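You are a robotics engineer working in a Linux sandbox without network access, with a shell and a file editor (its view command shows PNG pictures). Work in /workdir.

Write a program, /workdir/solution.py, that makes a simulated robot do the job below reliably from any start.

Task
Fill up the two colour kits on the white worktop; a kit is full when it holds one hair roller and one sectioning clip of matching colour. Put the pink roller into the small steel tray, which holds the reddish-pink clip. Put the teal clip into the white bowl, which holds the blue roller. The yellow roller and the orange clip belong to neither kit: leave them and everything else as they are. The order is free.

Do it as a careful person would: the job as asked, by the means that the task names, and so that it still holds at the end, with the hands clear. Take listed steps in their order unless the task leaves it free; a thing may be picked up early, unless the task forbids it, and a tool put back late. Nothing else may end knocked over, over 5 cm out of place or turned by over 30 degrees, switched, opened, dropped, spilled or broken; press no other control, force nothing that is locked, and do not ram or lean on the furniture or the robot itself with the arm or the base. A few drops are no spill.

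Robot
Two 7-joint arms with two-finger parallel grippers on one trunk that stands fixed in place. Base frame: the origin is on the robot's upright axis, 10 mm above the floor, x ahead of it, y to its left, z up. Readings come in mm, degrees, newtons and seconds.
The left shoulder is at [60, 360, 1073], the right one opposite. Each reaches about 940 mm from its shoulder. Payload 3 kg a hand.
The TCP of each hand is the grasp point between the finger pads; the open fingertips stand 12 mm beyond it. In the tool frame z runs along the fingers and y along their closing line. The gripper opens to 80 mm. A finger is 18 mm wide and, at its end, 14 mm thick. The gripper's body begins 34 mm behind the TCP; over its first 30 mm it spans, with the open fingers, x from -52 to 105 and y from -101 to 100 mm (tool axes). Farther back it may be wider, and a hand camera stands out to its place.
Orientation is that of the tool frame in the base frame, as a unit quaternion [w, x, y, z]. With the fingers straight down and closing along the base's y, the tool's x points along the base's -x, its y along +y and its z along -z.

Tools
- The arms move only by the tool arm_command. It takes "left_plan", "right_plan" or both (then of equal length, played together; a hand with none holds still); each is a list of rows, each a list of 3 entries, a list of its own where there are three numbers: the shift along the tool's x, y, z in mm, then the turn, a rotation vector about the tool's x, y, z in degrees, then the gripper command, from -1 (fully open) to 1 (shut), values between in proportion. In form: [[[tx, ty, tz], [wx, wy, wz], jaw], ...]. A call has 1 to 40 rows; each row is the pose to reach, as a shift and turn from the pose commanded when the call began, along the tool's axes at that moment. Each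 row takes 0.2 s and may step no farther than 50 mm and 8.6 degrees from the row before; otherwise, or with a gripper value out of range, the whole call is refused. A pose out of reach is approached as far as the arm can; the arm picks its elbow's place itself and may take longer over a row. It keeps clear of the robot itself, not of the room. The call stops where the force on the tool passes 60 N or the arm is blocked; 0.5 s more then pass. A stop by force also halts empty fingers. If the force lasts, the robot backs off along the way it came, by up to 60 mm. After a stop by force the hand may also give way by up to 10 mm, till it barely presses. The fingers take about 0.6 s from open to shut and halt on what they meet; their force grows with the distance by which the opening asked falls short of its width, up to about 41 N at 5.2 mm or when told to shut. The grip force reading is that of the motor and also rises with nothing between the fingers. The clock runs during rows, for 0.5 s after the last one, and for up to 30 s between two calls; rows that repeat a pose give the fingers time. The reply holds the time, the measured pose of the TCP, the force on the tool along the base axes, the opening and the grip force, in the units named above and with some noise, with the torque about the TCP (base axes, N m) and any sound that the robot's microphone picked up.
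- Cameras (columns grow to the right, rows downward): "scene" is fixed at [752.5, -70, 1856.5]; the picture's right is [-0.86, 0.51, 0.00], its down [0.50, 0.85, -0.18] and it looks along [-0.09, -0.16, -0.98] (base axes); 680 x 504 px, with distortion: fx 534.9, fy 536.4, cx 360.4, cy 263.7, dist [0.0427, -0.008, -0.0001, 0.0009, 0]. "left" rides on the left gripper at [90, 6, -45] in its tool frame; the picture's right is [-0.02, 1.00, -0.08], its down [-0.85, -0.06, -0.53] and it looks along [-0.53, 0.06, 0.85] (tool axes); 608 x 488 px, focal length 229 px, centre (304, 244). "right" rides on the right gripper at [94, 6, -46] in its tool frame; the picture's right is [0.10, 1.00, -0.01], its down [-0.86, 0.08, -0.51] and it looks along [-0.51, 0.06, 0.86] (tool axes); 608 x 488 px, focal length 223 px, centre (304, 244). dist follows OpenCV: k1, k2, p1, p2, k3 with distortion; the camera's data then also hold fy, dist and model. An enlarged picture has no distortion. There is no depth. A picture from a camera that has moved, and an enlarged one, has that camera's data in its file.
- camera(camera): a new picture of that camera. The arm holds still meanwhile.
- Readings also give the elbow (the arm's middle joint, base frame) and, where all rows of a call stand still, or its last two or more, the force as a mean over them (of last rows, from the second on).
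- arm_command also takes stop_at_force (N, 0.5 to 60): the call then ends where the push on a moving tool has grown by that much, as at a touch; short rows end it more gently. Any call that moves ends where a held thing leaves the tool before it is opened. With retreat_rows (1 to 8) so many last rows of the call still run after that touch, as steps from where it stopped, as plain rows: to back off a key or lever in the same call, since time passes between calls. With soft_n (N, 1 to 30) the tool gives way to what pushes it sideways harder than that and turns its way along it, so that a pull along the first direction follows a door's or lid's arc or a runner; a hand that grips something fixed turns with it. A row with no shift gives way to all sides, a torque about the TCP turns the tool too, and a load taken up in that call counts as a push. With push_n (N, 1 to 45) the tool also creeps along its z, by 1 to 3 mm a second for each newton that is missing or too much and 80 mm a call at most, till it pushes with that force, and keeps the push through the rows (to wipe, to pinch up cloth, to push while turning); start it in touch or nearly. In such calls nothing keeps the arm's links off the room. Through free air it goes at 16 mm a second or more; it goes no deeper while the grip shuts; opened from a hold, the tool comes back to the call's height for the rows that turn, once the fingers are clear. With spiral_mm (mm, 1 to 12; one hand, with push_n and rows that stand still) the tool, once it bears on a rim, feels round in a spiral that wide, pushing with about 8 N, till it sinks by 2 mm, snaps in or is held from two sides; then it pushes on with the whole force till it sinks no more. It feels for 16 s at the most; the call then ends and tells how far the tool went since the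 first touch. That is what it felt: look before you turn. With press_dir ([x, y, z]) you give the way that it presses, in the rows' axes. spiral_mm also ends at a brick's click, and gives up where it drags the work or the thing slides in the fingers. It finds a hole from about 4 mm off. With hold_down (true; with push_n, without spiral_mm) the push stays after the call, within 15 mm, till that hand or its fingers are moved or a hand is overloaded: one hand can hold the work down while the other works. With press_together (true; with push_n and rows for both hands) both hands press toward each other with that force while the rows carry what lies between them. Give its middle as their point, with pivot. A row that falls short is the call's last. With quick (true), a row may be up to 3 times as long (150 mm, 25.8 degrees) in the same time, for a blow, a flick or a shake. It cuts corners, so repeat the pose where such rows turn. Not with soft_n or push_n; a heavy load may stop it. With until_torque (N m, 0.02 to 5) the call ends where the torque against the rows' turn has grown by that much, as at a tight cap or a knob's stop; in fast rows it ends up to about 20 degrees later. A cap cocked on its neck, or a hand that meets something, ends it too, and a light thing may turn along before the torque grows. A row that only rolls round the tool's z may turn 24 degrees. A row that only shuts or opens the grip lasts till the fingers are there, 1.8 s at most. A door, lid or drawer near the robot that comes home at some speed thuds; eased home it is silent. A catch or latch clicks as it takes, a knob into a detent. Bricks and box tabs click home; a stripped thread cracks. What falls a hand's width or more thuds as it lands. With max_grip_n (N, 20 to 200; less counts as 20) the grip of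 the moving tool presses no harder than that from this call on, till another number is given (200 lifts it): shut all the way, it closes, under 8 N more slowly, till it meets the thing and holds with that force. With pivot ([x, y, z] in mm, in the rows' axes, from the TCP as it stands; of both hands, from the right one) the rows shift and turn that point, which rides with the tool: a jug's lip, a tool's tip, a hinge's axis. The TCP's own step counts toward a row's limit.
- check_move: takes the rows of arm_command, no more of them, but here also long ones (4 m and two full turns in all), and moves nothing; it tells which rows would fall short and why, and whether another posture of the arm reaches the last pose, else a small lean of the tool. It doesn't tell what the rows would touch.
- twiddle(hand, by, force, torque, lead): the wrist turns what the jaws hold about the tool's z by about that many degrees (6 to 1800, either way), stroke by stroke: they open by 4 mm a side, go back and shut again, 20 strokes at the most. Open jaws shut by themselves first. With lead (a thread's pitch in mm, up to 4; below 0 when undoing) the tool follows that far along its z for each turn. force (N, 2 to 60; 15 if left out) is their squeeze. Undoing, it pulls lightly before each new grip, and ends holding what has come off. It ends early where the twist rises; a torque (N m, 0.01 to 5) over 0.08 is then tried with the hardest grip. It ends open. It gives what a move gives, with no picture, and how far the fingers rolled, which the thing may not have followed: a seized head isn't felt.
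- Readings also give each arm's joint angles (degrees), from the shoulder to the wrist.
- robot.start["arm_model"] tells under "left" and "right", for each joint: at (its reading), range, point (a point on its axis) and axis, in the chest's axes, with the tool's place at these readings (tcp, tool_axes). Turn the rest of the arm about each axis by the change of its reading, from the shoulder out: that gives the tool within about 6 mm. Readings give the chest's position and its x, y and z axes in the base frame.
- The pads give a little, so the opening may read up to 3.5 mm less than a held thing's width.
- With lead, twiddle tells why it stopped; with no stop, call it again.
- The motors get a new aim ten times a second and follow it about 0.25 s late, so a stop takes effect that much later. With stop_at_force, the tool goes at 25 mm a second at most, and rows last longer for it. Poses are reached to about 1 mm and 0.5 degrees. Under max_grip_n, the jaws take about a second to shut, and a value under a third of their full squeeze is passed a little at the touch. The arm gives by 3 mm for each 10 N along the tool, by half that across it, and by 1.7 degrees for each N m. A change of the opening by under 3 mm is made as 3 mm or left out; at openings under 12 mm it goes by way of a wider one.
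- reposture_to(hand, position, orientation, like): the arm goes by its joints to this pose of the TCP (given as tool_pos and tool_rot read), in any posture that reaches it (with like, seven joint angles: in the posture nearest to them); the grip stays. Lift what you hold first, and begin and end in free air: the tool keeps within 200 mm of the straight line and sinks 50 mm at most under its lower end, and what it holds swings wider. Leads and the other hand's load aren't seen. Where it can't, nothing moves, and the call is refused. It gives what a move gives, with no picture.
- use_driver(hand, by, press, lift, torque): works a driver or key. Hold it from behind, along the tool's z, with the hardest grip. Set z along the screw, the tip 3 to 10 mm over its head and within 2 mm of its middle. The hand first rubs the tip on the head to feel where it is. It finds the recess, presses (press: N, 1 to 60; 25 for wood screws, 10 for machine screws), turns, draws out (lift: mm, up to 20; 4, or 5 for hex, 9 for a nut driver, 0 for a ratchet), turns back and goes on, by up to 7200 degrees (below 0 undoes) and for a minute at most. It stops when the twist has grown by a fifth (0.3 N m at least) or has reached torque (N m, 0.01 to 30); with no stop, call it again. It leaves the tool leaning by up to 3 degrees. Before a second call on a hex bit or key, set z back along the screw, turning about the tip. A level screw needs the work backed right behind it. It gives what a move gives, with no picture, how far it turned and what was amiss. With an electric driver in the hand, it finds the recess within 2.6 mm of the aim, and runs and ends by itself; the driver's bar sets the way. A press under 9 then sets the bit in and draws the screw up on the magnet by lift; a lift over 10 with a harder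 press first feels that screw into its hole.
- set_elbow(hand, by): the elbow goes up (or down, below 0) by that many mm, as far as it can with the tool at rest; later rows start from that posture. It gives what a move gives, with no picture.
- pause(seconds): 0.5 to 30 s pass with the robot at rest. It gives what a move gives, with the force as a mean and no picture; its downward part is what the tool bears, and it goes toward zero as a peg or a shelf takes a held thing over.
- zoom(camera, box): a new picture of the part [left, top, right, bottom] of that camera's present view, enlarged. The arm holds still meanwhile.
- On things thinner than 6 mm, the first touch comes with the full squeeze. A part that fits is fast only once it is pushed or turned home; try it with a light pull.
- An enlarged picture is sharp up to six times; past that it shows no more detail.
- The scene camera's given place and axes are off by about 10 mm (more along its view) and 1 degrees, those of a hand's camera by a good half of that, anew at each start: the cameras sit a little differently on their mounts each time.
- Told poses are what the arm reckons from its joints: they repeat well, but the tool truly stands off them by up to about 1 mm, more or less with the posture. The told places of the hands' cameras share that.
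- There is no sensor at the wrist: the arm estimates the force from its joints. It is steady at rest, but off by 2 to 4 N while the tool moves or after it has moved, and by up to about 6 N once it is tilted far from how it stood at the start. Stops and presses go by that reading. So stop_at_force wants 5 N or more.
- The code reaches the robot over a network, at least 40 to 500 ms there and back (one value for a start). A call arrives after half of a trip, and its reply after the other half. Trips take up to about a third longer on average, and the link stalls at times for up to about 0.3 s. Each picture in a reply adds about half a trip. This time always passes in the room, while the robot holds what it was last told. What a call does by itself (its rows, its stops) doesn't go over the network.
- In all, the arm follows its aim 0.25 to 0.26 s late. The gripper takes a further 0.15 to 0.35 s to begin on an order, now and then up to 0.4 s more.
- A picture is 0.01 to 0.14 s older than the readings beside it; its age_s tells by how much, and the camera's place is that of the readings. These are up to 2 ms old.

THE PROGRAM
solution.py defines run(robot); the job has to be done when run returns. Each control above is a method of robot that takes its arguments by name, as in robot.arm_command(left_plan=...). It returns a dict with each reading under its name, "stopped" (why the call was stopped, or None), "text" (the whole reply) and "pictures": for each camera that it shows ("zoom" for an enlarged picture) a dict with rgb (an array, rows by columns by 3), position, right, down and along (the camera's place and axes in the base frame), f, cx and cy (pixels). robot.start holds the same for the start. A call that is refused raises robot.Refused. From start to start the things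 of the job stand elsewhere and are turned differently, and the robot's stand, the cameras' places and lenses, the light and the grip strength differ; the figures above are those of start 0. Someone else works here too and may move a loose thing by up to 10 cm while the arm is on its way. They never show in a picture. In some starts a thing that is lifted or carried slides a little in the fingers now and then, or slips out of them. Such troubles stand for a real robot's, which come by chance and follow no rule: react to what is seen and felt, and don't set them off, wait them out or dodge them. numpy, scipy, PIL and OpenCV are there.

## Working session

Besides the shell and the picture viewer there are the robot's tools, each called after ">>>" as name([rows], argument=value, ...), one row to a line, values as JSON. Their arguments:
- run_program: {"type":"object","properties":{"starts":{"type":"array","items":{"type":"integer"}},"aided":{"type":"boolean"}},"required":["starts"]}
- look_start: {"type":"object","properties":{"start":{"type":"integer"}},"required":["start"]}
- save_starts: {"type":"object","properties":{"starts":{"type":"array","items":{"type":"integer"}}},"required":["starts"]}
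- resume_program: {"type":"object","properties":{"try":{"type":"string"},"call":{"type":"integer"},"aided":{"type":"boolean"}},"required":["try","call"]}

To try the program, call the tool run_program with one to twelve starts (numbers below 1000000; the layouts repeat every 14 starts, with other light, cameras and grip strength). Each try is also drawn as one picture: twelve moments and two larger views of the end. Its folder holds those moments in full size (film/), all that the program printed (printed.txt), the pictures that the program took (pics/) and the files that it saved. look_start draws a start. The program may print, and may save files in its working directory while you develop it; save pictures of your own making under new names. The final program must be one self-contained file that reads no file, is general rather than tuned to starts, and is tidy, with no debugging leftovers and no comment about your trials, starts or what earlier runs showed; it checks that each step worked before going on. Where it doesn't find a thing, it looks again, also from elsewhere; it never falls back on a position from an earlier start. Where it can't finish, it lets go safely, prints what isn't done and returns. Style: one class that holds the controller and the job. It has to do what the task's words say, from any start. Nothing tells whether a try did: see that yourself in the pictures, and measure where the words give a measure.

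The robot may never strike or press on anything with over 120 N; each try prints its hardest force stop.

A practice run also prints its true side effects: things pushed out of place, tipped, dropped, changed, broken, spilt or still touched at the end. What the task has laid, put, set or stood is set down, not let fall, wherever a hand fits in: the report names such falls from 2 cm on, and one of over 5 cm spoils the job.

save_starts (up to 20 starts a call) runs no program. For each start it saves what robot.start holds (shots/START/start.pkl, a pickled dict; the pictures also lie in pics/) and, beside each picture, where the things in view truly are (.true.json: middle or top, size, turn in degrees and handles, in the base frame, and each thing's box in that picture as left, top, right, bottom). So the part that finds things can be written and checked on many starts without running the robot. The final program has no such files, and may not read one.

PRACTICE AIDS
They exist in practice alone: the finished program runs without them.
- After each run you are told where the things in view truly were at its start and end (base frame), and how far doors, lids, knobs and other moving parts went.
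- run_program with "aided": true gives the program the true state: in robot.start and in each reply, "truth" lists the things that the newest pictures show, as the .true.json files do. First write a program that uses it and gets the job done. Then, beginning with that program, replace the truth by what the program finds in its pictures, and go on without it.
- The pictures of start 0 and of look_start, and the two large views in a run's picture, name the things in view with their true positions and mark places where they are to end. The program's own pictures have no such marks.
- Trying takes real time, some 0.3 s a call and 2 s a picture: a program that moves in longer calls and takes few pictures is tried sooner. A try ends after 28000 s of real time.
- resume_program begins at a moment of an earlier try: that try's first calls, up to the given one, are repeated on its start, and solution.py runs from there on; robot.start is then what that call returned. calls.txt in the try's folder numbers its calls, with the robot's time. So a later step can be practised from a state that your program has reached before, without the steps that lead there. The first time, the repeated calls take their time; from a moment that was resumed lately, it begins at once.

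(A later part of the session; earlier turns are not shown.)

```bash
cd /workdir && wc -l dev/core.py && sed -n 1,420p dev/core.py
```

```text
1263 dev/core.py
"""Fill two colour kits: the pink roller goes into the steel tray, the teal clip into the white bowl.

The cameras are first calibrated against each other on the grain of the worktop. Shape models are
then fitted to the pictures, and each grasp is chosen together with its set-down so that the hand
is in reach and clear of everything. Lengths are in mm, angles in degrees, poses are 4 x 4 matrices.
"""
from collections import namedtuple
from contextlib import suppress
from functools import lru_cache
from itertools import combinations, product

import cv2
import numpy as np
from scipy.ndimage import map_coordinates
from scipy.optimize import least_squares, minimize
from scipy.spatial.transform import Rotation

View = namedtuple("View", "camera pose focal centre grey hsv seen")
Grid = namedtuple("Grid", "origin step size")
Shape = namedtuple("Shape", "parts skin core shell stances")
Kind = namedtuple("Kind", "shape hue spread faintest heights")
Match = namedtuple("Match", "pose score weight")
Choice = namedtuple("Choice", "cost pose opening")
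Load = namedtuple("Load", "name hand grip width")
Relief = namedtuple("Relief", "grid tight wide occupied")

UP = np.array([0.0, 0.0, 1.0])


# ---------------------------------------------------------------- geometry

def frame(shift=(0, 0, 0), turn=(0, 0, 0)):
    """The pose with this position and this rotation vector."""
    pose = np.eye(4)
    pose[:3, :3] = Rotation.from_rotvec(turn, degrees=True).as_matrix()
    pose[:3, 3] = shift
    return pose


def nudged(pose, shift=(0, 0, 0), turn=(0, 0, 0)):
    """The pose shifted along the base axes and turned about its own origin."""
    return frame(pose[:3, 3] + shift, turn) @ frame(-pose[:3, 3]) @ pose


def carried(poses, points):
    """Points given in one pose, or in each of many, in the parent frame."""
    return points @ np.swapaxes(poses[..., :3, :3], -1, -2) + poses[..., None, :3, 3]


def turn_of(pose):
    return Rotation.from_matrix(pose[:3, :3]).as_rotvec(degrees=True)


def length(vectors):
    return np.linalg.norm(vectors, axis=-1)


def unit(vectors):
    return vectors / np.maximum(length(vectors), 1e-9)[..., None]


def circle(radius, z, count=24):
    angle = np.linspace(0, 2 * np.pi, count, endpoint=False)
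    return np.c_[radius * np.cos(angle), radius * np.sin(angle), np.full(count, z)]


def oblong(x0, x1, y0, y1, z):
    return np.array([[x0, y0, z], [x1, y0, z], [x1, y1, z], [x0, y1, z]], float)


def skin_of(parts, step):
    """Points all over the surface of parts, each a list of cross-sections with matching corners."""
    points = []
    for part in parts:
        sections = [0 * part[0] + part[0].mean(0), *part, 0 * part[-1] + part[-1].mean(0)]
        for first, second in zip(sections, sections[1:]):
            for loop in np.linspace(first, second, int(length(second - first).max() / step) + 2)[1:]:
                for a, b in zip(loop, np.roll(loop, 1, axis=0)):
                    points.extend(np.linspace(a, b, int(length(b - a) / step) + 1, endpoint=False))
    return np.unique(np.round(points, 2), axis=0)


def grid_over(middle, half, step):
    half = np.broadcast_to(half, 2)
    return Grid(np.asarray(middle[:2]) - half, step, tuple(int(2 * h / step) + 1 for h in half))


def cells_of(grid, points):
    """Rows and columns of the cells under the points."""
    cells = np.rint((points[..., :2] - grid.origin) / grid.step).astype(int)
    return np.clip(cells[..., 0], 0, grid.size[0] - 1), np.clip(cells[..., 1], 0, grid.size[1] - 1)


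# ---------------------------------------------------------------- the things

def cylinder_shape(radius, half):
    """A cylinder along its x axis, which may lie or stand."""
    def sections(r, places, count):
        return [circle(r, x, count)[:, [2, 0, 1]] for x in places]

    parts = [sections(radius, (-half, half), 32)]
    core = np.vstack(sections(0.65 * radius, np.linspace(-0.85, 0.85, 5) * half, 6))
    shell = np.vstack(sections(radius + 5, np.linspace(-0.8, 0.8, 4) * half, 8)
                      + sections(0.6 * radius, (-half - 6, half + 6), 6))
    stances = [frame(turn=(0, 90, 0))] + [frame(turn=(0, 0, yaw)) for yaw in range(0, 180, 15)]
    return Shape(parts, skin_of(parts, 2), core, shell, np.array(stances))


def clip_shape():
    """A sectioning clip: its tip toward -x, its two handles toward +x, its hinge along z."""
    def section(x, y0, y1, half):
        return oblong(y0, y1, -half, half, x)[:, [2, 0, 1]]

    parts = [[section(-53.5, -2.6, 2.6, 4.5), section(-38, -4.2, 4.2, 5.5),
              section(-20, -5.5, 5.5, 6.3), section(20, -6.3, 6.3, 6.5)]]
    parts += [[section(20, 3.3 * s, 6.3 * s, 6.5), section(53, 10.5 * s, 13.5 * s, 6)] for s in (-1, 1)]
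    core = [(x, 0, z) for x in range(-48, 25, 8) for z in (-2, 2)]
    core += [(x, s * 0.225 * x, 0) for x in (30, 40, 50) for s in (-1, 1)]
    shell = [(x, s * (11 + max(0.08 * x, 0.17 * x)), 0) for x in range(-50, 51, 10) for s in (-1, 1)]
    shell += [(-60, 0, 0), (50, 0, 0), (58, 0, 0)]
    stances = [frame(turn=(0, 0, yaw)) @ frame(turn=turn) for yaw in range(0, 360, 8)
               for turn in ((0, 0, 0), (0, 18, 0), (0, -18, 0), (90, 0, 0))]
    return Shape(parts, skin_of(parts, 2), np.array(core), np.array(shell), np.array(stances))


def tray_loop(inset, z):
    """The tray's rounded outline, so far inside its outer edge."""
    arc = circle(14 - inset, z, 20)
    corners = ((41, 26, 0), (-41, 26, 0), (-41, -26, 0), (41, -26, 0))
    return np.vstack([np.roll(arc, -5 * k, axis=0)[:6] + corner for k, corner in enumerate(corners)])


ROLLER, CLIP, TRAY, BOWL = "pink roller", "teal clip", "steel tray", "white bowl"
KITS = {ROLLER: (TRAY, "pink clip"), CLIP: (BOWL, "blue roller")}
CLIP_SHAPE = clip_shape()
KINDS = {
    "pink clip": Kind(CLIP_SHAPE, 345, 24, 0.3, (3, 45)),
    "orange clip": Kind(CLIP_SHAPE, 26, 15, 0.2, (3, 20)),
    "blue roller": Kind(cylinder_shape(16.7, 31.5), 210, 20, 0.15, (14, 40)),
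    "yellow roller": Kind(cylinder_shape(20.7, 31.5), 54, 16, 0.2, (16, 36)),
    "bottle cap": Kind(cylinder_shape(17.5, 9), 336, 24, 0.2, (138, 168)),
    ROLLER: Kind(cylinder_shape(12.7, 31.5), 338, 28, 0.3, (4, 75)),
    CLIP: Kind(CLIP_SHAPE, 181, 22, 0.15, (3, 75)),
}
RIMS = {
    TRAY: [tray_loop(2.4, 19.5)],
    BOWL: [circle(66, 60, 72)],
    "jug": [circle(50, 2, 48), circle(56, 145, 48)],
}
BOWL_PROFILE = ((42, 0), (68, 60), (64, 60), (60, 40), (57, 30), (53, 20), (48, 10), (39, 4))
WALLS = {TRAY: [tray_loop(*ring) for ring in ((6, 0), (0, 20), (2, 20), (9, 6))],
         BOWL: [circle(*ring, 48) for ring in BOWL_PROFILE]}
SKINS = {name: kind.shape.skin for name, kind in KINDS.items()}
SKINS[TRAY] = skin_of([WALLS[TRAY]], 1.5)
SKINS[BOWL] = SKINS["black bowl"] = skin_of([WALLS[BOWL]], 2)
SKINS["bottle"] = skin_of([[circle(31, 130), circle(18, 150)]], 2)
SKINS["jug"] = skin_of([[circle(66, 144), circle(66, 146)]], 2)
WORK_MIDDLE, WORK_HALF = (780, 0), (330, 560)
USUAL_WORKTOP = 905


# ---------------------------------------------------------------- pictures

def blurred(image, sigma):
    return cv2.GaussianBlur(image, (0, 0), sigma)


def camera_pose(picture):
    pose = frame(picture["position"])
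    pose[:3, :3] = np.c_[picture["right"], picture["down"], picture["along"]]
    return pose


def make_view(camera, picture):
    """A picture with its told pose, its log brightness and its colours balanced on the white things."""
    rgb = np.asarray(picture["rgb"], np.float32)
    smooth = blurred(rgb, 0.9) + 1
    top = smooth.max(axis=2)
    pale = (top < 245) & (smooth.min(axis=2) > 0.7 * top)
    whites = smooth[pale & (top >= np.median(top[pale]))] if pale.any() else np.full((1, 3), 255.0)
    smooth /= np.median(whites / whites.mean(axis=1, keepdims=True), axis=0) * np.median(whites)
    return View(camera, camera_pose(picture), picture["f"], np.array([picture["cx"], picture["cy"]]) - 0.5,
                np.log(blurred(rgb.mean(axis=2), 0.6) + 8), cv2.cvtColor(smooth, cv2.COLOR_RGB2HSV),
                np.ones(top.shape, np.float32))


def project(view, points):
    local = (points - view.pose[:3, 3]) @ view.pose[:3, :3]
    return local[..., :2] / np.maximum(local[..., 2:], 1) * view.focal + view.centre


def pixel_size(view, point):
    return max((point - view.pose[:3, 3]) @ view.pose[:3, 2], 1) / view.focal


def fill_hull(image, pixels, value):
    hull = cv2.convexHull(np.rint(np.clip(pixels, -20000, 20000) * 8).astype(np.int32))
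    cv2.fillConvexPoly(image, hull, value, shift=3)


def masked(view, solids):
    """The view without what lies behind these convex solids or above the horizon."""
    rows, columns = np.indices(view.seen.shape)
    rays = np.dstack([columns - view.centre[0], rows - view.centre[1], np.full(rows.shape, view.focal)])
    seen = view.seen * (unit(rays) @ view.pose[2, :3] < -0.1)
    for points in solids:
        ahead = points[(points - view.pose[:3, 3]) @ view.pose[:3, 2] > 8]
        if len(ahead) > 2:
            fill_hull(seen, project(view, ahead), 0)
    return view._replace(seen=cv2.erode(seen, np.ones((7, 7), np.uint8), borderValue=0))


def resampled(view, image, corner, across, down, size):
    """The image as it falls on a flat raster in space, given by its corner and its two steps."""
    lens = np.array([[view.focal, 0, view.centre[0]], [0, view.focal, view.centre[1]], [0, 0, 1]])
    warp = lens @ view.pose[:3, :3].T @ np.c_[across, down, corner - view.pose[:3, 3]]
    return cv2.warpPerspective(image, warp, size[::-1], flags=cv2.INTER_LINEAR | cv2.WARP_INVERSE_MAP)


def levelled(view, image, grid, z):
    return resampled(view, image, np.r_[grid.origin, z], (0, grid.step, 0), (grid.step, 0, 0), grid.size)


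def colour_mask(view, kind):
    """How strongly each pixel shows the thing's colour."""
    hue, saturation, value = cv2.split(view.hsv)
    near = np.abs((hue - kind.hue + 180) % 360 - 180) < kind.spread
    return saturation * value * (near & (saturation > 0.13))


def hue_error(kind, views, pose):
    """By how much the views show a thing off its usual hue."""
    errors = [0]
    for view in views:
        pixels = project(view, carried(pose, kind.shape.skin))
        columns, rows = np.rint(pixels[sampled(view.seen, pixels) > 0.9]).astype(int).T
        hue, saturation, _ = view.hsv[rows, columns].T
        errors.extend(hue[(saturation > 0.2) & (np.abs(hue - kind.hue) < kind.spread)] - kind.hue)
    return np.median(errors)


def unobstructed(views, things, names):
    """The views without the places where the named things show; of a vessel, only its outer wall."""
    clear = []
    for view in views:
        seen = view.seen.copy()
        for name in things.keys() & names:
            cover = np.zeros(seen.shape, np.uint8)
            for part in [WALLS[name]] if name in WALLS else KINDS[name].shape.parts:
                fill_hull(cover, project(view, carried(things[name], np.vstack(part))), 1)
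            if name in WALLS:
                fill_hull(cover, project(view, carried(things[name], RIMS[name][0])), 0)
            seen *= 1 - cv2.dilate(cover, np.ones((5, 5), np.uint8))
        clear.append(view._replace(seen=seen))
    return clear


# ---------------------------------------------------------------- calibration

def grain_pairs(views, z, reach):
    """Patches of the worktop's grain found in two views: both indices and both rays, camera axes."""
    grid, half = grid_over(WORK_MIDDLE, (290, 430), 1), 22
    grains, valid = [], []
    for view in views:
        flat = levelled(view, view.grey, grid, z)
        grain = blurred(flat, 1) - blurred(flat, 3.5)
        grains.append(grain / np.sqrt(blurred(grain * grain, 5) + 0.002 ** 2))
        valid.append(cv2.erode(levelled(view, view.seen, grid, z), np.ones((2 * half + 9,) * 2)) > 0.9)
    edge, pairs = half + reach, []
    spots = list(product(*(range(edge, n - edge, 2 * half) for n in grid.size)))
    for (a, b), (i, j) in product(combinations(range(len(views)), 2), spots):
        if not (valid[a][i, j] and valid[b][i, j]) or np.allclose(views[a].pose, views[b].pose):
            continue
        score = cv2.matchTemplate(grains[b][i - edge:i + edge, j - edge:j + edge],
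                                  grains[a][i - half:i + half, j - half:j + half], cv2.TM_CCOEFF_NORMED)
        p, q = np.unravel_index(score.argmax(), score.shape)
        peak = score[p, q]
        if peak < 0.35 or min(p, q) == 0 or max(p, q) == 2 * reach:
            continue
        fine = [(after - before) / (4 * peak - 2 * after - 2 * before + 1e-9)
                for before, after in (score[[p - 1, p + 1], q], score[p, [q - 1, q + 1]])]
        score[max(p - 3, 0):p + 4, max(q - 3, 0):q + 4] = 0
        if score.max() < 0.65 * peak:
            here = np.r_[grid.origin + (i, j), z]
            there = here + (p + fine[0] - reach, q + fine[1] - reach, 0)
            pairs.append([a, b, *((here - views[a].pose[:3, 3]) @ views[a].pose[:3, :3]),
                          *((there - views[b].pose[:3, 3]) @ views[b].pose[:3, :3])])
    return np.array(pairs).reshape(-1, 8)


def calibrate(views, guess):
    """How each camera really sits on its mount, and the worktop's height; None if the views disagree."""
    spread = np.array([10, 10, 20, 1, 1, 1] + [5, 5, 5, 0.6, 0.6, 0.6] * 2 + [30])

    def unpack(x):
        x = x * spread
        mounts = {camera: frame(x[6 * k:6 * k + 3], x[6 * k + 3:6 * k + 6])
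                  for k, camera in enumerate(("scene", "left", "right"))}
        return mounts, guess + x[18]

    def misses(x, pairs):
        mounts, z = unpack(x)
        poses = np.array([view.pose @ mounts[view.camera] for view in views])
        spots = []
        for index, rays in ((pairs[:, 0], pairs[:, 2:5]), (pairs[:, 1], pairs[:, 5:8])):
            pose = poses[index.astype(int)]
            ray = np.einsum("nij,nj->ni", pose[:, :3, :3], rays)
            spots.append(pose[:, :2, 3] + ray[:, :2] * (z - pose[:, 2, 3:]) / ray[:, 2:])
        return np.r_[(spots[0] - spots[1]).ravel(), x]

    x = np.zeros(len(spread))
    for reach in (50, 7):
        mounts, z = unpack(x)
        pairs = grain_pairs([view._replace(pose=view.pose @ mounts[view.camera]) for view in views], z, reach)
        if len(pairs) < 30:
            return None
        for loss, scale in (("soft_l1", 2), ("cauchy", 0.7)):
            x = least_squares(misses, x, args=(pairs,), loss=loss, f_scale=scale, max_nfev=60).x
    return unpack(x) if np.median(np.abs(misses(x, pairs))) < 1 else None


# ---------------------------------------------------------------- finding things

def close_up(view, mask, point, kind):
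    """A small view aimed at the point, its colour mask, and the signed distance to the mask's edge."""
    distance = length(point - view.pose[:3, 3])
    along = unit(point - view.pose[:3, 3])
    across = unit(np.cross(view.pose[:3, 1], along))
    down = np.cross(along, across)
    step = np.clip(0.7 * pixel_size(view, point), 0.4, 0.8)
    middle = int((length(kind.shape.skin).max() + 35) / step)
    raster = (point - middle * step * (across + down), step * across, step * down, (2 * middle + 1,) * 2)
    colour = resampled(view, mask, *raster)
    strongest = cv2.dilate(blurred(colour, 1.5 / step), np.ones((int(36 / step),) * 2, np.uint8))
    inside = (colour > np.maximum(kind.faintest * strongest, 0.025)).astype(np.uint8)
    inside = cv2.morphologyEx(inside, cv2.MORPH_CLOSE, np.ones((2 * int(2 / step) + 1,) * 2, np.uint8))
    for contour in cv2.findContours(inside, cv2.RETR_LIST, cv2.CHAIN_APPROX_SIMPLE)[0]:
        if cv2.contourArea(contour) * step ** 2 < 900:
            cv2.drawContours(inside, [contour], 0, 1, cv2.FILLED)
    gap = cv2.distanceTransform(1 - inside, cv2.DIST_L2, 5) - cv2.distanceTransform(inside, cv2.DIST_L2, 5)
    gap = blurred(np.clip((gap - 0.5 * np.sign(gap)) * step, -30, 30), 1)
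    pose = view.pose.copy()
    pose[:3, :3] = np.c_[across, down, along]
    small = view._replace(pose=pose, focal=distance / step, centre=np.full(2, middle),
                          seen=resampled(view, view.seen, *raster))
    return small, inside, gap


def sampled(image, pixels):
    return map_coordinates(image, pixels.T[::-1], order=1, mode="nearest")


def silhouette(view, shape, pose):
    """The shape's area in the view, the seen points of its outline, and what share of it they are."""
    area = np.zeros(view.seen.shape, np.uint8)
    for part in shape.parts:
        fill_hull(area, project(view, carried(pose, np.vstack(part))), 1)
    pixels = project(view, carried(pose, shape.skin))
    depth = sampled(cv2.distanceTransform(area, cv2.DIST_L2, 3), pixels)
    outer = np.flatnonzero(depth < 1.6)
    outer = outer[np.argsort(depth[outer])]
    outer = outer[np.unique(pixels[outer] // 5 @ (1, 10000), return_index=True)[1]]
    seen = sampled(view.seen, pixels[outer]) > 0.9
    return area, shape.skin[outer[seen]], seen.sum() / max(len(seen), 1)


def fit(kind, views, start, freedom, masks=None):
    """Move a shape from a starting pose till its outline lies on the edge of its colour in the views.

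    The columns of freedom are the motions allowed (shift, turn), each as large as is to be expected.
    """
    masks = masks or [colour_mask(view, kind) for view in views]
    shots = [close_up(view, mask, start[:3, 3], kind) for view, mask in zip(views, masks)
             if unit(start[:3, 3] - view.pose[:3, 3]) @ view.pose[:3, 2] > 0.3]
    shots = [shot for shot in shots if shot[0].seen.any()]

    def pose_at(x):
        return nudged(start, *np.split(freedom @ x, 2))

    def misses(x, outlines):
        pose = pose_at(x)
        return np.concatenate([x] + [sampled(gap, project(view, carried(pose, outline)))
                                     for (view, _, gap), outline in zip(shots, outlines)])

    x = np.zeros(freedom.shape[1])
    for scale in (3, 1.5, 0.7):
        outlines = [silhouette(view, kind.shape, pose_at(x))[1] for view, _, _ in shots]
        for _ in range(6):
            miss = misses(x, outlines)
            slope = np.array([(misses(x + 0.02 * e, outlines) - miss) / 0.02 for e in np.eye(len(x))])
            weight = 1 / (1 + (miss / scale) ** 2)
            weight[:len(x)] = 1
            x -= np.linalg.solve(slope * weight @ slope.T, slope * weight @ miss)
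    pose, total, weight = pose_at(x), 0, 0
    for view, inside, gap in shots:
        area, outline, share = silhouette(view, kind.shape, pose)
        if len(outline):
            cover = (area * view.seen * inside).sum() / max((area * view.seen).sum(), 1)
            total += share * cover * np.mean(np.abs(sampled(gap, project(view, carried(pose, outline)))) < 1.8)
            weight += share
    return Match(pose, total / max(weight, 0.2), weight)


def find(kind, views, table):
    """Search the worktop for a coloured thing: the views vote on where it is, the best spots are fitted."""
    grid, shape = grid_over(WORK_MIDDLE, WORK_HALF, 3), kind.shape
    levels = table + np.arange(kind.heights[0] - 18, kind.heights[1] + 24, grid.step)
    masks = [colour_mask(view, kind) for view in views]
    layers = [np.dstack([blurred(np.minimum(mask / 0.12, 1), 1) * view.seen, view.seen]) for view, mask in zip(views, masks)]
    sums = np.array([sum(levelled(view, layer, grid, z) for view, layer in zip(views, layers)) for z in levels])
    votes = (sums[..., 0] / (sums[..., 1] + 0.5)) ** 2
    cells = np.argwhere(votes > 0.15)
    cells = cells[cells.sum(axis=1) % 2 == 0]
    spots = np.c_[grid.origin + cells[:, 1:] * grid.step, levels[cells[:, 0]]]
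    spots = spots[(spots[:, 2] >= table + kind.heights[0]) & (spots[:, 2] <= table + kind.heights[1])]

    def vote(offsets):
        points = spots[:, None] + offsets
        level = np.clip(np.rint((points[..., 2] - levels[0]) / grid.step).astype(int), 0, len(levels) - 1)
        return votes[(level, *cells_of(grid, points))].mean(axis=1)
```

```bash
cd /workdir && sed -n 420,830p dev/core.py
```

```text
        return votes[(level, *cells_of(grid, points))].mean(axis=1)

    spots = spots[np.argsort(2 * vote(circle(36, 0, 12)) - vote(circle(3, 0, 4)))[:3000]]
    scores = np.array([vote(carried(stance, shape.core)) - vote(carried(stance, shape.shell))
                       for stance in shape.stances])
    best = Match(None, 0, 0)
    for _ in range(6):
        if not scores.size or scores.max() < 0.05 or best.score > 0.7:
            break
        stance, spot = np.unravel_index(scores.argmax(), scores.shape)
        match = fit(kind, views, frame(spots[spot]) @ shape.stances[stance], np.diag([4, 4, 3, 8, 8, 8]), masks)
        match = match._replace(score=match.score * match.weight / (match.weight + 0.5))
        best = max(best, match, key=lambda m: m.score)
        alike = shape.stances[:, :3, 0] @ shape.stances[stance, :3, 0] > 0.9
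        distances = length(spots - spots[spot])
        scores[np.ix_(alike, distances < 20)] = 0
        scores[:, distances < 60] *= 0.8
    return best


def likeness(kind, first, second, pose):
    """How alike two views show the thing's colour, in the part of the first where this pose puts it."""
    area = silhouette(first, kind.shape, pose)[0] * first.seen * second.seen > 0
    masks = [colour_mask(view, kind) for view in (first, second)]
    a, b = [(blurred(mask, 1) - blurred(mask, 5))[area] for mask in masks]
    return a @ b / (length(a) * length(b) + 1e-6 * (len(a) + 1))


def edge_field(views, grid, z):
    """Where the views agree on an edge at height z, as a complex number of twice its normal's angle."""
    total, count = 0, 0
    for view in views:
        flat = levelled(view, view.grey, grid, z)
        seen = cv2.erode(levelled(view, view.seen, grid, z), np.ones((5, 5), np.uint8))
        slope = (cv2.Sobel(flat, -1, 0, 1) + 1j * cv2.Sobel(flat, -1, 1, 0)) / (8 * grid.step)
        power = np.abs(slope) ** 2
        total = total + seen * slope ** 2 / (0.5 * power + blurred(power, 3 / grid.step) + 0.006 ** 2)
        count = count + seen
    return total / (count + 0.5), count


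def rim_points(loop):
    """Evenly spaced points of a closed outline, and the factors that pick its edges from an edge field."""
    closed = np.vstack([loop, loop[:1]]) @ (1, 1j, 0)
    way = np.r_[0, np.cumsum(np.abs(np.diff(closed)))]
    points = np.interp(np.linspace(0, way[-1], 160, endpoint=False), way, closed)
    return points, -np.exp(-2j * np.angle(np.roll(points, 1) - np.roll(points, -1)))


def fit_rims(rims, views, start):
    """Slide and turn a vessel on the worktop till its rims lie on edges in the views."""
    grid = grid_over(start[:2, 3], 90, 0.8)
    fields = [(*edge_field(views, grid, start[2, 3] + rim[0, 2]), *rim_points(rim)) for rim in rims]

    def match_at(x):
        pose = nudged(start, (x[0], x[1], 0), (0, 0, x[2]))
        spin, scores, weights = pose[0, 0] + 1j * pose[1, 0], [], []
        for field, count, points, factors in fields:
            cells = (points * spin + (pose[:2, 3] - grid.origin) @ (1, 1j)) / grid.step
            pixels = np.c_[cells.imag, cells.real]
            scores.append((sampled(field, pixels) * factors / spin ** 2).real)
            weights.append(sampled(count, pixels))
        return Match(pose, np.mean(scores) / max(np.minimum(weights, 1).mean(), 0.2), np.mean(weights))

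    x = max(product(range(-3, 4), range(-3, 4), (-3, -1.5, 0, 1.5, 3)), key=lambda x: match_at(x).score)
    simplex = x + 0.7 * np.vstack([np.zeros(3), np.eye(3)])
    return match_at(minimize(lambda x: -match_at(x).score, x, method="Nelder-Mead",
                             options={"initial_simplex": simplex, "xatol": 0.05}).x)


def find_rims(rims, views, table, yaws=(0,), taken=()):
    """Search the worktop for a vessel with these rims, away from the poses that others have taken."""
    grid, half = grid_over(WORK_MIDDLE, WORK_HALF, 2), 36
    scores = np.zeros((len(yaws), *grid.size))
    for rim in rims:
        field = edge_field(views, grid, table + rim[0, 2])[0]
        points, factors = rim_points(rim)
        for score, spin in zip(scores, np.exp(1j * np.radians(yaws))):
            cells = points * spin / grid.step + half * (1 + 1j)
            kernel = np.zeros((2 * half + 1,) * 2, complex)
            np.add.at(kernel, (np.rint(cells.real).astype(int), np.rint(cells.imag).astype(int)), factors / spin ** 2)
            score += cv2.filter2D(field.real, -1, kernel.real, borderType=cv2.BORDER_CONSTANT)
            score -= cv2.filter2D(field.imag, -1, kernel.imag, borderType=cv2.BORDER_CONSTANT)
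    spots = grid.origin + np.moveaxis(np.indices(grid.size), 0, -1) * grid.step
    for pose in taken:
        scores[:, length(spots - pose[:2, 3]) < 95] = 0
    yaw, row, column = np.unravel_index(scores.argmax(), scores.shape)
    return fit_rims(rims, views, frame(np.r_[spots[row, column], table], (0, 0, yaws[yaw])))


def brightness(views, bowl):
    """How much lighter than its surroundings a bowl's inside looks, as a logarithm."""
    contrasts = []
    for view in views:
        inner, outer = (project(view, carried(bowl, ring)) for ring in (circle(50, 60), circle(130, 0)))
        inner, outer = inner[sampled(view.seen, inner) > 0.9], outer[sampled(view.seen, outer) > 0.9]
        if len(inner) and len(outer):
            contrasts.append(np.median(sampled(view.grey, inner)) - np.median(sampled(view.grey, outer)))
    return np.median(contrasts or [0])


def find_all(views, table):
    """The poses of all the known things that the views show."""
    things, bowls = {}, []
    tray = find_rims(RIMS[TRAY], views, table, range(0, 180, 4))
    if tray.score > 0.42:
        things[TRAY] = tray.pose
    for _ in range(2):
        bowl = find_rims(RIMS[BOWL], views, table, taken=bowls)
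        bowls.append(bowl.pose)
        if bowl.score > 0.28:
            things.setdefault(BOWL if brightness(views, bowl.pose) > -0.6 else "black bowl", bowl.pose)
    clear = unobstructed(views, things, WALLS)
    for name, kind in KINDS.items():
        match = find(kind, unobstructed(clear, things, KITS[name][1:]) if name in KITS else clear, table)
        if match.score > (0.35 if name in KITS else 0.25):
            things[name] = settled(name, match.pose, table) if name in KITS else match.pose
    if "bottle cap" in things:
        things["bottle"] = frame(np.r_[things["bottle cap"][:2, 3], table])
    jug = find_rims(RIMS["jug"], views, table, taken=things.values())
    if jug.score > 0.16:
        things["jug"] = jug.pose
    return things


# ---------------------------------------------------------------- the hand

def finger_parts(opening):
    return [[oblong(-w, w, s * opening / 2, s * (opening / 2 + thick), z)
             for w, thick, z in ((9, 14, 12), (10.5, 26, -26), (10.5, 26, -34))] for s in (-1, 1)]


PALM = [oblong(-20, 20, -101, 101, -34), oblong(-30, 30, -104, 104, -100)]
BACK_BOX = [oblong(-52, -20, -25, 25, z) for z in (-34, -80)]
CAMERA_BOX = [oblong(76, 106, -14, 26, -34), oblong(72, 120, -14, 26, -58), oblong(30, 110, -14, 26, -85)]
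WRIST = [circle(90, -105), circle(140, -165)]
BODY_PARTS = [PALM, BACK_BOX, CAMERA_BOX, WRIST]
BODY_SOLIDS = [skin_of([part], 14) for part in BODY_PARTS[:3]] + [skin_of([WRIST], 30)]
BODY_POINTS = np.vstack(BODY_SOLIDS)
JOINT_BALL = np.vstack([circle(65, -75, 8), circle(100, 0, 12), circle(65, 75, 8)])
SIDES = {"right": -1, "left": 1}
DOWN = frame(turn=(0, 180, 0))
OPEN, SHUT = 80, 0
NO_CHOICE = Choice(np.inf, None, None)

# Places of the right hand as x, y, z, lean about x, lean about y, yaw; the left hand mirrors them.
REST = (400, -430, 1180, 11, -16, 35)
REST_JOINTS = [8, -51, -20, 148, -3, 66, -42]
LOOKOUTS = ((590, -230, 1170, 0, -12, 10), (620, -90, 1140, 0, 8, -25), (640, -120, 1170, -10, -10, 90),
            (650, -60, 1150, 0, -32, 180), (600, -200, 1130, 0, -28, 135))


def tool_pose(place):
    return frame(place[:3], (place[3], place[4], 0)) @ frame(turn=(0, 0, place[5])) @ DOWN


def mirrored(hand, place):
    flip = -SIDES[hand]
    return tool_pose(np.multiply(place, (1, flip, 1, flip, 1, flip)))


def loose(width):
    """The opening that lets a thing of this width go."""
    return round(min(max(width + 8, 22), OPEN))


def way_up(pose):
    """Straight up, as far as that keeps a thing midway between the fingers."""
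    return unit(UP - pose[2, 1] * pose[:3, 1])


def over(values, limit):
    return np.maximum(values - limit, 0)


def posture(shoulder, side, poses):
    """For tool poses: the wrist's place, its bend, and how far its roll is from mid-range."""
    along = poses[..., :3, 2]
    wrist = flange = poses[..., :3, 3] - 207 * along
    for _ in range(3):
        reach = wrist - shoulder
        span = length(reach)
        fold = np.arccos(np.clip((393 ** 2 + span ** 2 - 327 ** 2) / (2 * 393 * span), -1, 1))
        pitch = (np.arcsin(reach[..., 2] / span) - fold - np.radians(12))[..., None]
        forearm = unit(reach * (1, 1, 0)) * np.cos(pitch) + UP * np.sin(pitch)
        inline = np.sum(forearm * along, axis=-1)
        back = unit(inline[..., None] * along - forearm)
        wrist = flange + 88 * back
    roll = side * np.arctan2(np.sum(back * poses[..., :3, 1], axis=-1), np.sum(back * poses[..., :3, 0], axis=-1))
    return wrist, np.degrees(np.arccos(np.clip(inline, -1, 1))), np.abs((np.degrees(roll) + 225) % 360 - 180)


def strain(shoulder, side, poses):
    """How awkward each tool pose is for the arm; infinite where it is out of reach."""
    wrist, bend, roll = posture(shoulder, side, poses)
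    span = length(wrist - shoulder)
    lean = np.degrees(np.arccos(np.clip(-poses[..., 2, 2], -1, 1)))
    cost = ((lean / 45) ** 2 + (over(span, 670) / 25) ** 2 + (over(roll, 130) / 20) ** 2
            + (over(25, bend) / 10) ** 2)
    return np.where((lean < 44) & (span > 330) & (span < 704) & (roll < 155) & (bend > 10), cost, np.inf)


# ---------------------------------------------------------------- planning

def relief_of(things, table):
    """Maps of the things: their heights, tight for the fingers and widened for the hand, and their feet."""
    grid = grid_over(WORK_MIDDLE, np.add(WORK_HALF, 120), 1)
    heights, feet = np.full(grid.size, table, np.float32), np.zeros(grid.size, np.uint8)
    for name, pose in things.items():
        points = carried(pose, SKINS[name])
        np.maximum.at(heights, cells_of(grid, points), points[:, 2])
        feet[cells_of(grid, points[points[:, 2] < table + 16])] = 1
    tight = cv2.morphologyEx(heights, cv2.MORPH_CLOSE, np.ones((3, 3), np.uint8))
    tight = cv2.dilate(tight, cv2.getStructuringElement(cv2.MORPH_CROSS, (3, 3)))
    wide = cv2.dilate(tight, cv2.getStructuringElement(cv2.MORPH_ELLIPSE, (13, 13)))
    for _ in range(12):
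        wide = np.maximum(wide, cv2.dilate(wide, cv2.getStructuringElement(cv2.MORPH_ELLIPSE, (5, 5))) - 4)
    return Relief(grid, tight, wide, cv2.dilate(feet, np.ones((3, 3), np.uint8)))


def headroom(grid, heights, poses, points):
    """For each pose, the least height of its points over a height map."""
    points = carried(poses, points)
    return (points[..., 2] - heights[cells_of(grid, points)]).min(axis=-1)


def overlap(relief, name, poses):
    """For each pose, the share of the thing that is where others stand."""
    return relief.occupied[cells_of(relief.grid, carried(poses, SKINS[name][::4]))].mean(axis=-1)


@lru_cache(maxsize=None)
def finger_points(opening):
    return skin_of(finger_parts(opening), 4)


def crowding(relief, poses):
    """How near the hand's body comes to anything; infinite where it would touch."""
    room = headroom(relief.grid, relief.wide, poses, BODY_POINTS)
    return np.where(room > 3, 4 * (over(18, room) / 15) ** 2 + over(50, room) / 100, np.inf)


def cheapest(costs, judge, opening):
    """The best of many poses. They are judged in batches, in the order of what they cost so far."""
    order, best = np.argsort(costs), NO_CHOICE
    for first in range(0, np.isfinite(costs).sum(), 40):
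        batch = order[first:first + 40]
        if costs[batch[0]] >= best.cost:
            break
        extra, poses = judge(batch)
        k = np.argmin(costs[batch] + extra)
        best = min(best, Choice(costs[batch[k]] + extra[k], poses[k], opening), key=lambda c: c.cost)
    return best


def raised(poses, lifts):
    poses = poses.copy()
    poses[..., 2, 3] += lifts
    return poses


def grips_on(name):
    """Ways to hold the thing: the tool's pose in the thing's axes, the width held, and a cost."""
    def grip(place, lift, spin, tilt):
        return frame((place, 0, lift), (0, 0, spin)) @ frame(turn=(0, tilt, 0)) @ DOWN

    if name == ROLLER:
        across = [(grip(place, 5, 0, tilt), 26, abs(place) / 100)
                  for place in (-19, 0, 19) for tilt in range(-70, 71, 5) if place * tilt > 0 or abs(tilt) < 45]
        return across + [(grip(0, 4, 90, 0), 63, 6)]
    grips = []
    for place, spin, tilt in product((-32, -16, -4, 7), (0, 180), range(-40, 41, 10)):
        lift = np.dot((12, 9), (np.cos(np.radians(tilt)), abs(np.sin(np.radians(tilt))))) - 5
        grips.append((grip(place, lift, spin, tilt), 12, (place / 20) ** 2))
    return grips


@lru_cache(maxsize=None)
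def twins_of(name):
    """Turns that leave the thing nearly the same to the fingers, and what each costs."""
    if name == ROLLER:
        twins = [(frame(turn=(spin, 0, 0)) @ frame(turn=(0, 0, flip)), 0)
                 for spin in range(0, 360, 5) for flip in (0, 180)]
    else:
        twins = [(frame(turn=(face + spin, 0, 0)), (spin / 10) ** 2)
                 for face in range(0, 360, 90) for spin in range(-15, 16, 5)]
    return tuple(np.array(column) for column in zip(*twins))


def choose_grasp(arm, relief, name, pose, grip, width):
    """The best tool pose for taking the thing with this grip. Closing at a skew turns it straight."""
    twins, twin_costs = twins_of(name)
    best = NO_CHOICE
    for skew in (0, 20, -20, 38, -38):
        opening = round((width + 14) / np.cos(np.radians(skew)) + 18 * abs(np.tan(np.radians(skew))))
        if opening > OPEN or best.cost < abs(skew) / 6:
            break
        tools = pose @ twins @ grip
        tools[:, :, :3] = frame(turn=(0, 0, skew)) @ tools[:, :, :3]
        slant = np.abs(tools[:, 2, 1])
        costs = np.where(slant < 0.45, strain(*arm, tools) + twin_costs + abs(skew) / 6 + 30 * slant ** 2, np.inf)

        def judge(batch):
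            fingers = finger_points(opening)
            lifts = over(1.2, headroom(relief.grid, relief.tight, tools[batch], fingers))
            poses = raised(tools[batch], lifts)
            extra = crowding(relief, poses) + (lifts / 2.5) ** 2
            extra += headroom(relief.grid, relief.wide, poses, fingers) < 0
            if skew:
                extra += 5 * (overlap(relief, name, poses @ np.linalg.inv(twins[batch] @ grip)) > 0)
            return np.where(lifts < 5, extra, np.inf), poses

        best = min(best, cheapest(costs, judge, opening), key=lambda c: c.cost)
    return best


def beds_for(name, things, relief):
    """Poses in which the thing may be lowered into its vessel, resting on what is there, and their costs."""
    vessel, skin = things[KITS[name][0]], SKINS[name][::3]
    beds, costs = [], []
    if name == ROLLER:
        for side in (-1, 1):
            lanes = np.array([vessel @ frame((x, side * y, 0)) for x in range(-9, 10, 3) for y in range(22)])
            rests = sum(-headroom(relief.grid, relief.tight, lanes, skin * (1, k, k)) for k in (1, 1.15, 1.3)) / 3
            for slope in range(-35, 36, 5):
                heel = np.array([31.5 * np.sign(slope), 0, -9])
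                beds.append(lanes[rests.argmin()] @ frame(heel, (0, slope, 0)) @ frame(-heel))
                costs.append(over(rests.min(), 18) / 3)
    else:
        mate = things.get(KITS[name][1], vessel)
        for yaw, slope in product(range(0, 360, 15), (-10, 0, 10, 20)):
            bed = frame(vessel[:3, 3], (0, 0, yaw)) @ frame((-1.5 - 0.15 * slope, 0, 0), (0, slope, 0))
            beds.append(bed)
            costs.append(5 * (bed[:3, 0] @ mate[:3, 0]) ** 4 + ((slope - 7) / 15) ** 2)
    beds = np.array(beds)
    return raised(beds, 1 - headroom(relief.grid, relief.tight, beds, skin)), np.array(costs)


def choose_release(arm, relief, name, beds, grip, width):
    """The best tool pose for letting the thing go: as low as the opened fingers allow."""
    (beds, bed_costs), (twins, twin_costs) = beds, twins_of(name)
    opening = loose(width)
    tools = (beds[:, None] @ (twins @ grip)).reshape(-1, 4, 4)
    heights = np.repeat(beds[:, 2, 3] - beds[:, 2, 3].min(), len(twins))
    costs = (bed_costs[:, None] + twin_costs).ravel() + heights / 5
    upright = tools[:, 2, 2] < -0.7
    tools, costs = tools[upright], costs[upright]

    def judge(batch):
        lifts = over(1.5, headroom(relief.grid, relief.tight, tools[batch], finger_points(opening)))
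        lifts = np.maximum(lifts, over(6, headroom(relief.grid, relief.wide, tools[batch], BODY_POINTS)))
        poses = raised(tools[batch], lifts)
        return np.where(lifts < 28, crowding(relief, poses) + lifts / 4 + (over(lifts, 12) / 3) ** 2, np.inf), poses

    return cheapest(costs + strain(*arm, tools), judge, opening)


def way_out(relief, name, pose, tool, opening):
    """The least move that lifts a held thing off the worktop and brings it out from under any rim."""
    moves = np.array([frame(shift) for reach in range(0, 33, 4) for shift in circle(reach, 3)])
    swollen = np.vstack(carried(pose, SKINS[name][::8]) + circle(3, 0, 6)[:, None])
    free = ((headroom(relief.grid, relief.tight, moves, swollen) > -8)
            & (headroom(relief.grid, relief.tight, moves @ tool, finger_points(opening)) > 0)
            & np.isfinite(crowding(relief, moves @ tool)))
    return moves[free.argmax()]


def slideways(name, things, relief):
    """Straight ways, as moves, along which the thing can slide among the others to where a hand fits."""
    pose, ways = things[name], []
    bounds = cv2.convexHull(np.float32([other[:2, 3] for other in things.values()]))
    yaw = np.angle(pose[:2, 0] @ (1, 1j), deg=True)
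    grasps = np.array([tool_pose((*(pose[:3, 3] + 10 * UP), 0, 0, yaw + spin)) for spin in (0, 180)])
    for heading in circle(1, 0, 48):
        moves = np.array([frame(heading * distance) for distance in range(0, 151, 6)])
        overlaps = overlap(relief, name, moves @ pose)
        for k, move in enumerate(moves):
            spot = (move @ pose)[:2, 3].tolist()
            if overlaps[k] > overlaps[0] + 0.02 or cv2.pointPolygonTest(bounds, spot, True) < -20:
                break
            room = headroom(relief.grid, relief.tight, move @ grasps, finger_points(40))
            if k > 3 and np.any((room > 0) & (crowding(relief, move @ grasps) < 1)):
                ways.append(moves[:k + 1])
                break
    return ways


def presses_on(name, pose, relief):
    """Tool poses that set the shut fingertips on the thing, clear of all else, and where on it they press."""
    fingers, skin = finger_points(SHUT), carried(pose, SKINS[name])
    tools = np.array([frame(turn=(0, 0, yaw)) @ frame(turn=(roll, tilt, 0)) @ DOWN for yaw, roll, tilt
                      in product(range(0, 360, 15), range(-20, 21, 10), range(-40, 41, 10))])
    for tool, tips in zip(tools, carried(tools, fingers)):
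        tool[:3, 3] = -tips[tips[:, 2] < tips[:, 2].min() + 0.3].mean(axis=0)
    presses, spots = [], []
    for share in (-0.9, -0.65, -0.35, 0, 0.5):
        spot = pose[:3, 3] + share * SKINS[name][:, 0].max() * pose[:3, 0]
        spot[2] = skin[length(skin[:, :2] - spot[:2]) < 10, 2].max()
        poses = frame(spot) @ tools
        poses = poses[fingertips_clear(relief, poses) & np.isfinite(crowding(relief, poses))]
        presses.extend(poses)
        spots.extend([spot[:2] - pose[:2, 3]] * len(poses))
    return np.reshape(presses, (-1, 4, 4)), np.reshape(spots, (-1, 2))


def fingertips_clear(relief, poses):
    return headroom(relief.grid, relief.tight, poses, finger_points(4)) > 2


def choose_drag(arm, relief, pose, presses, way):
    """The best press for drawing the thing along a way: lengthwise, and at or ahead of its middle."""
```

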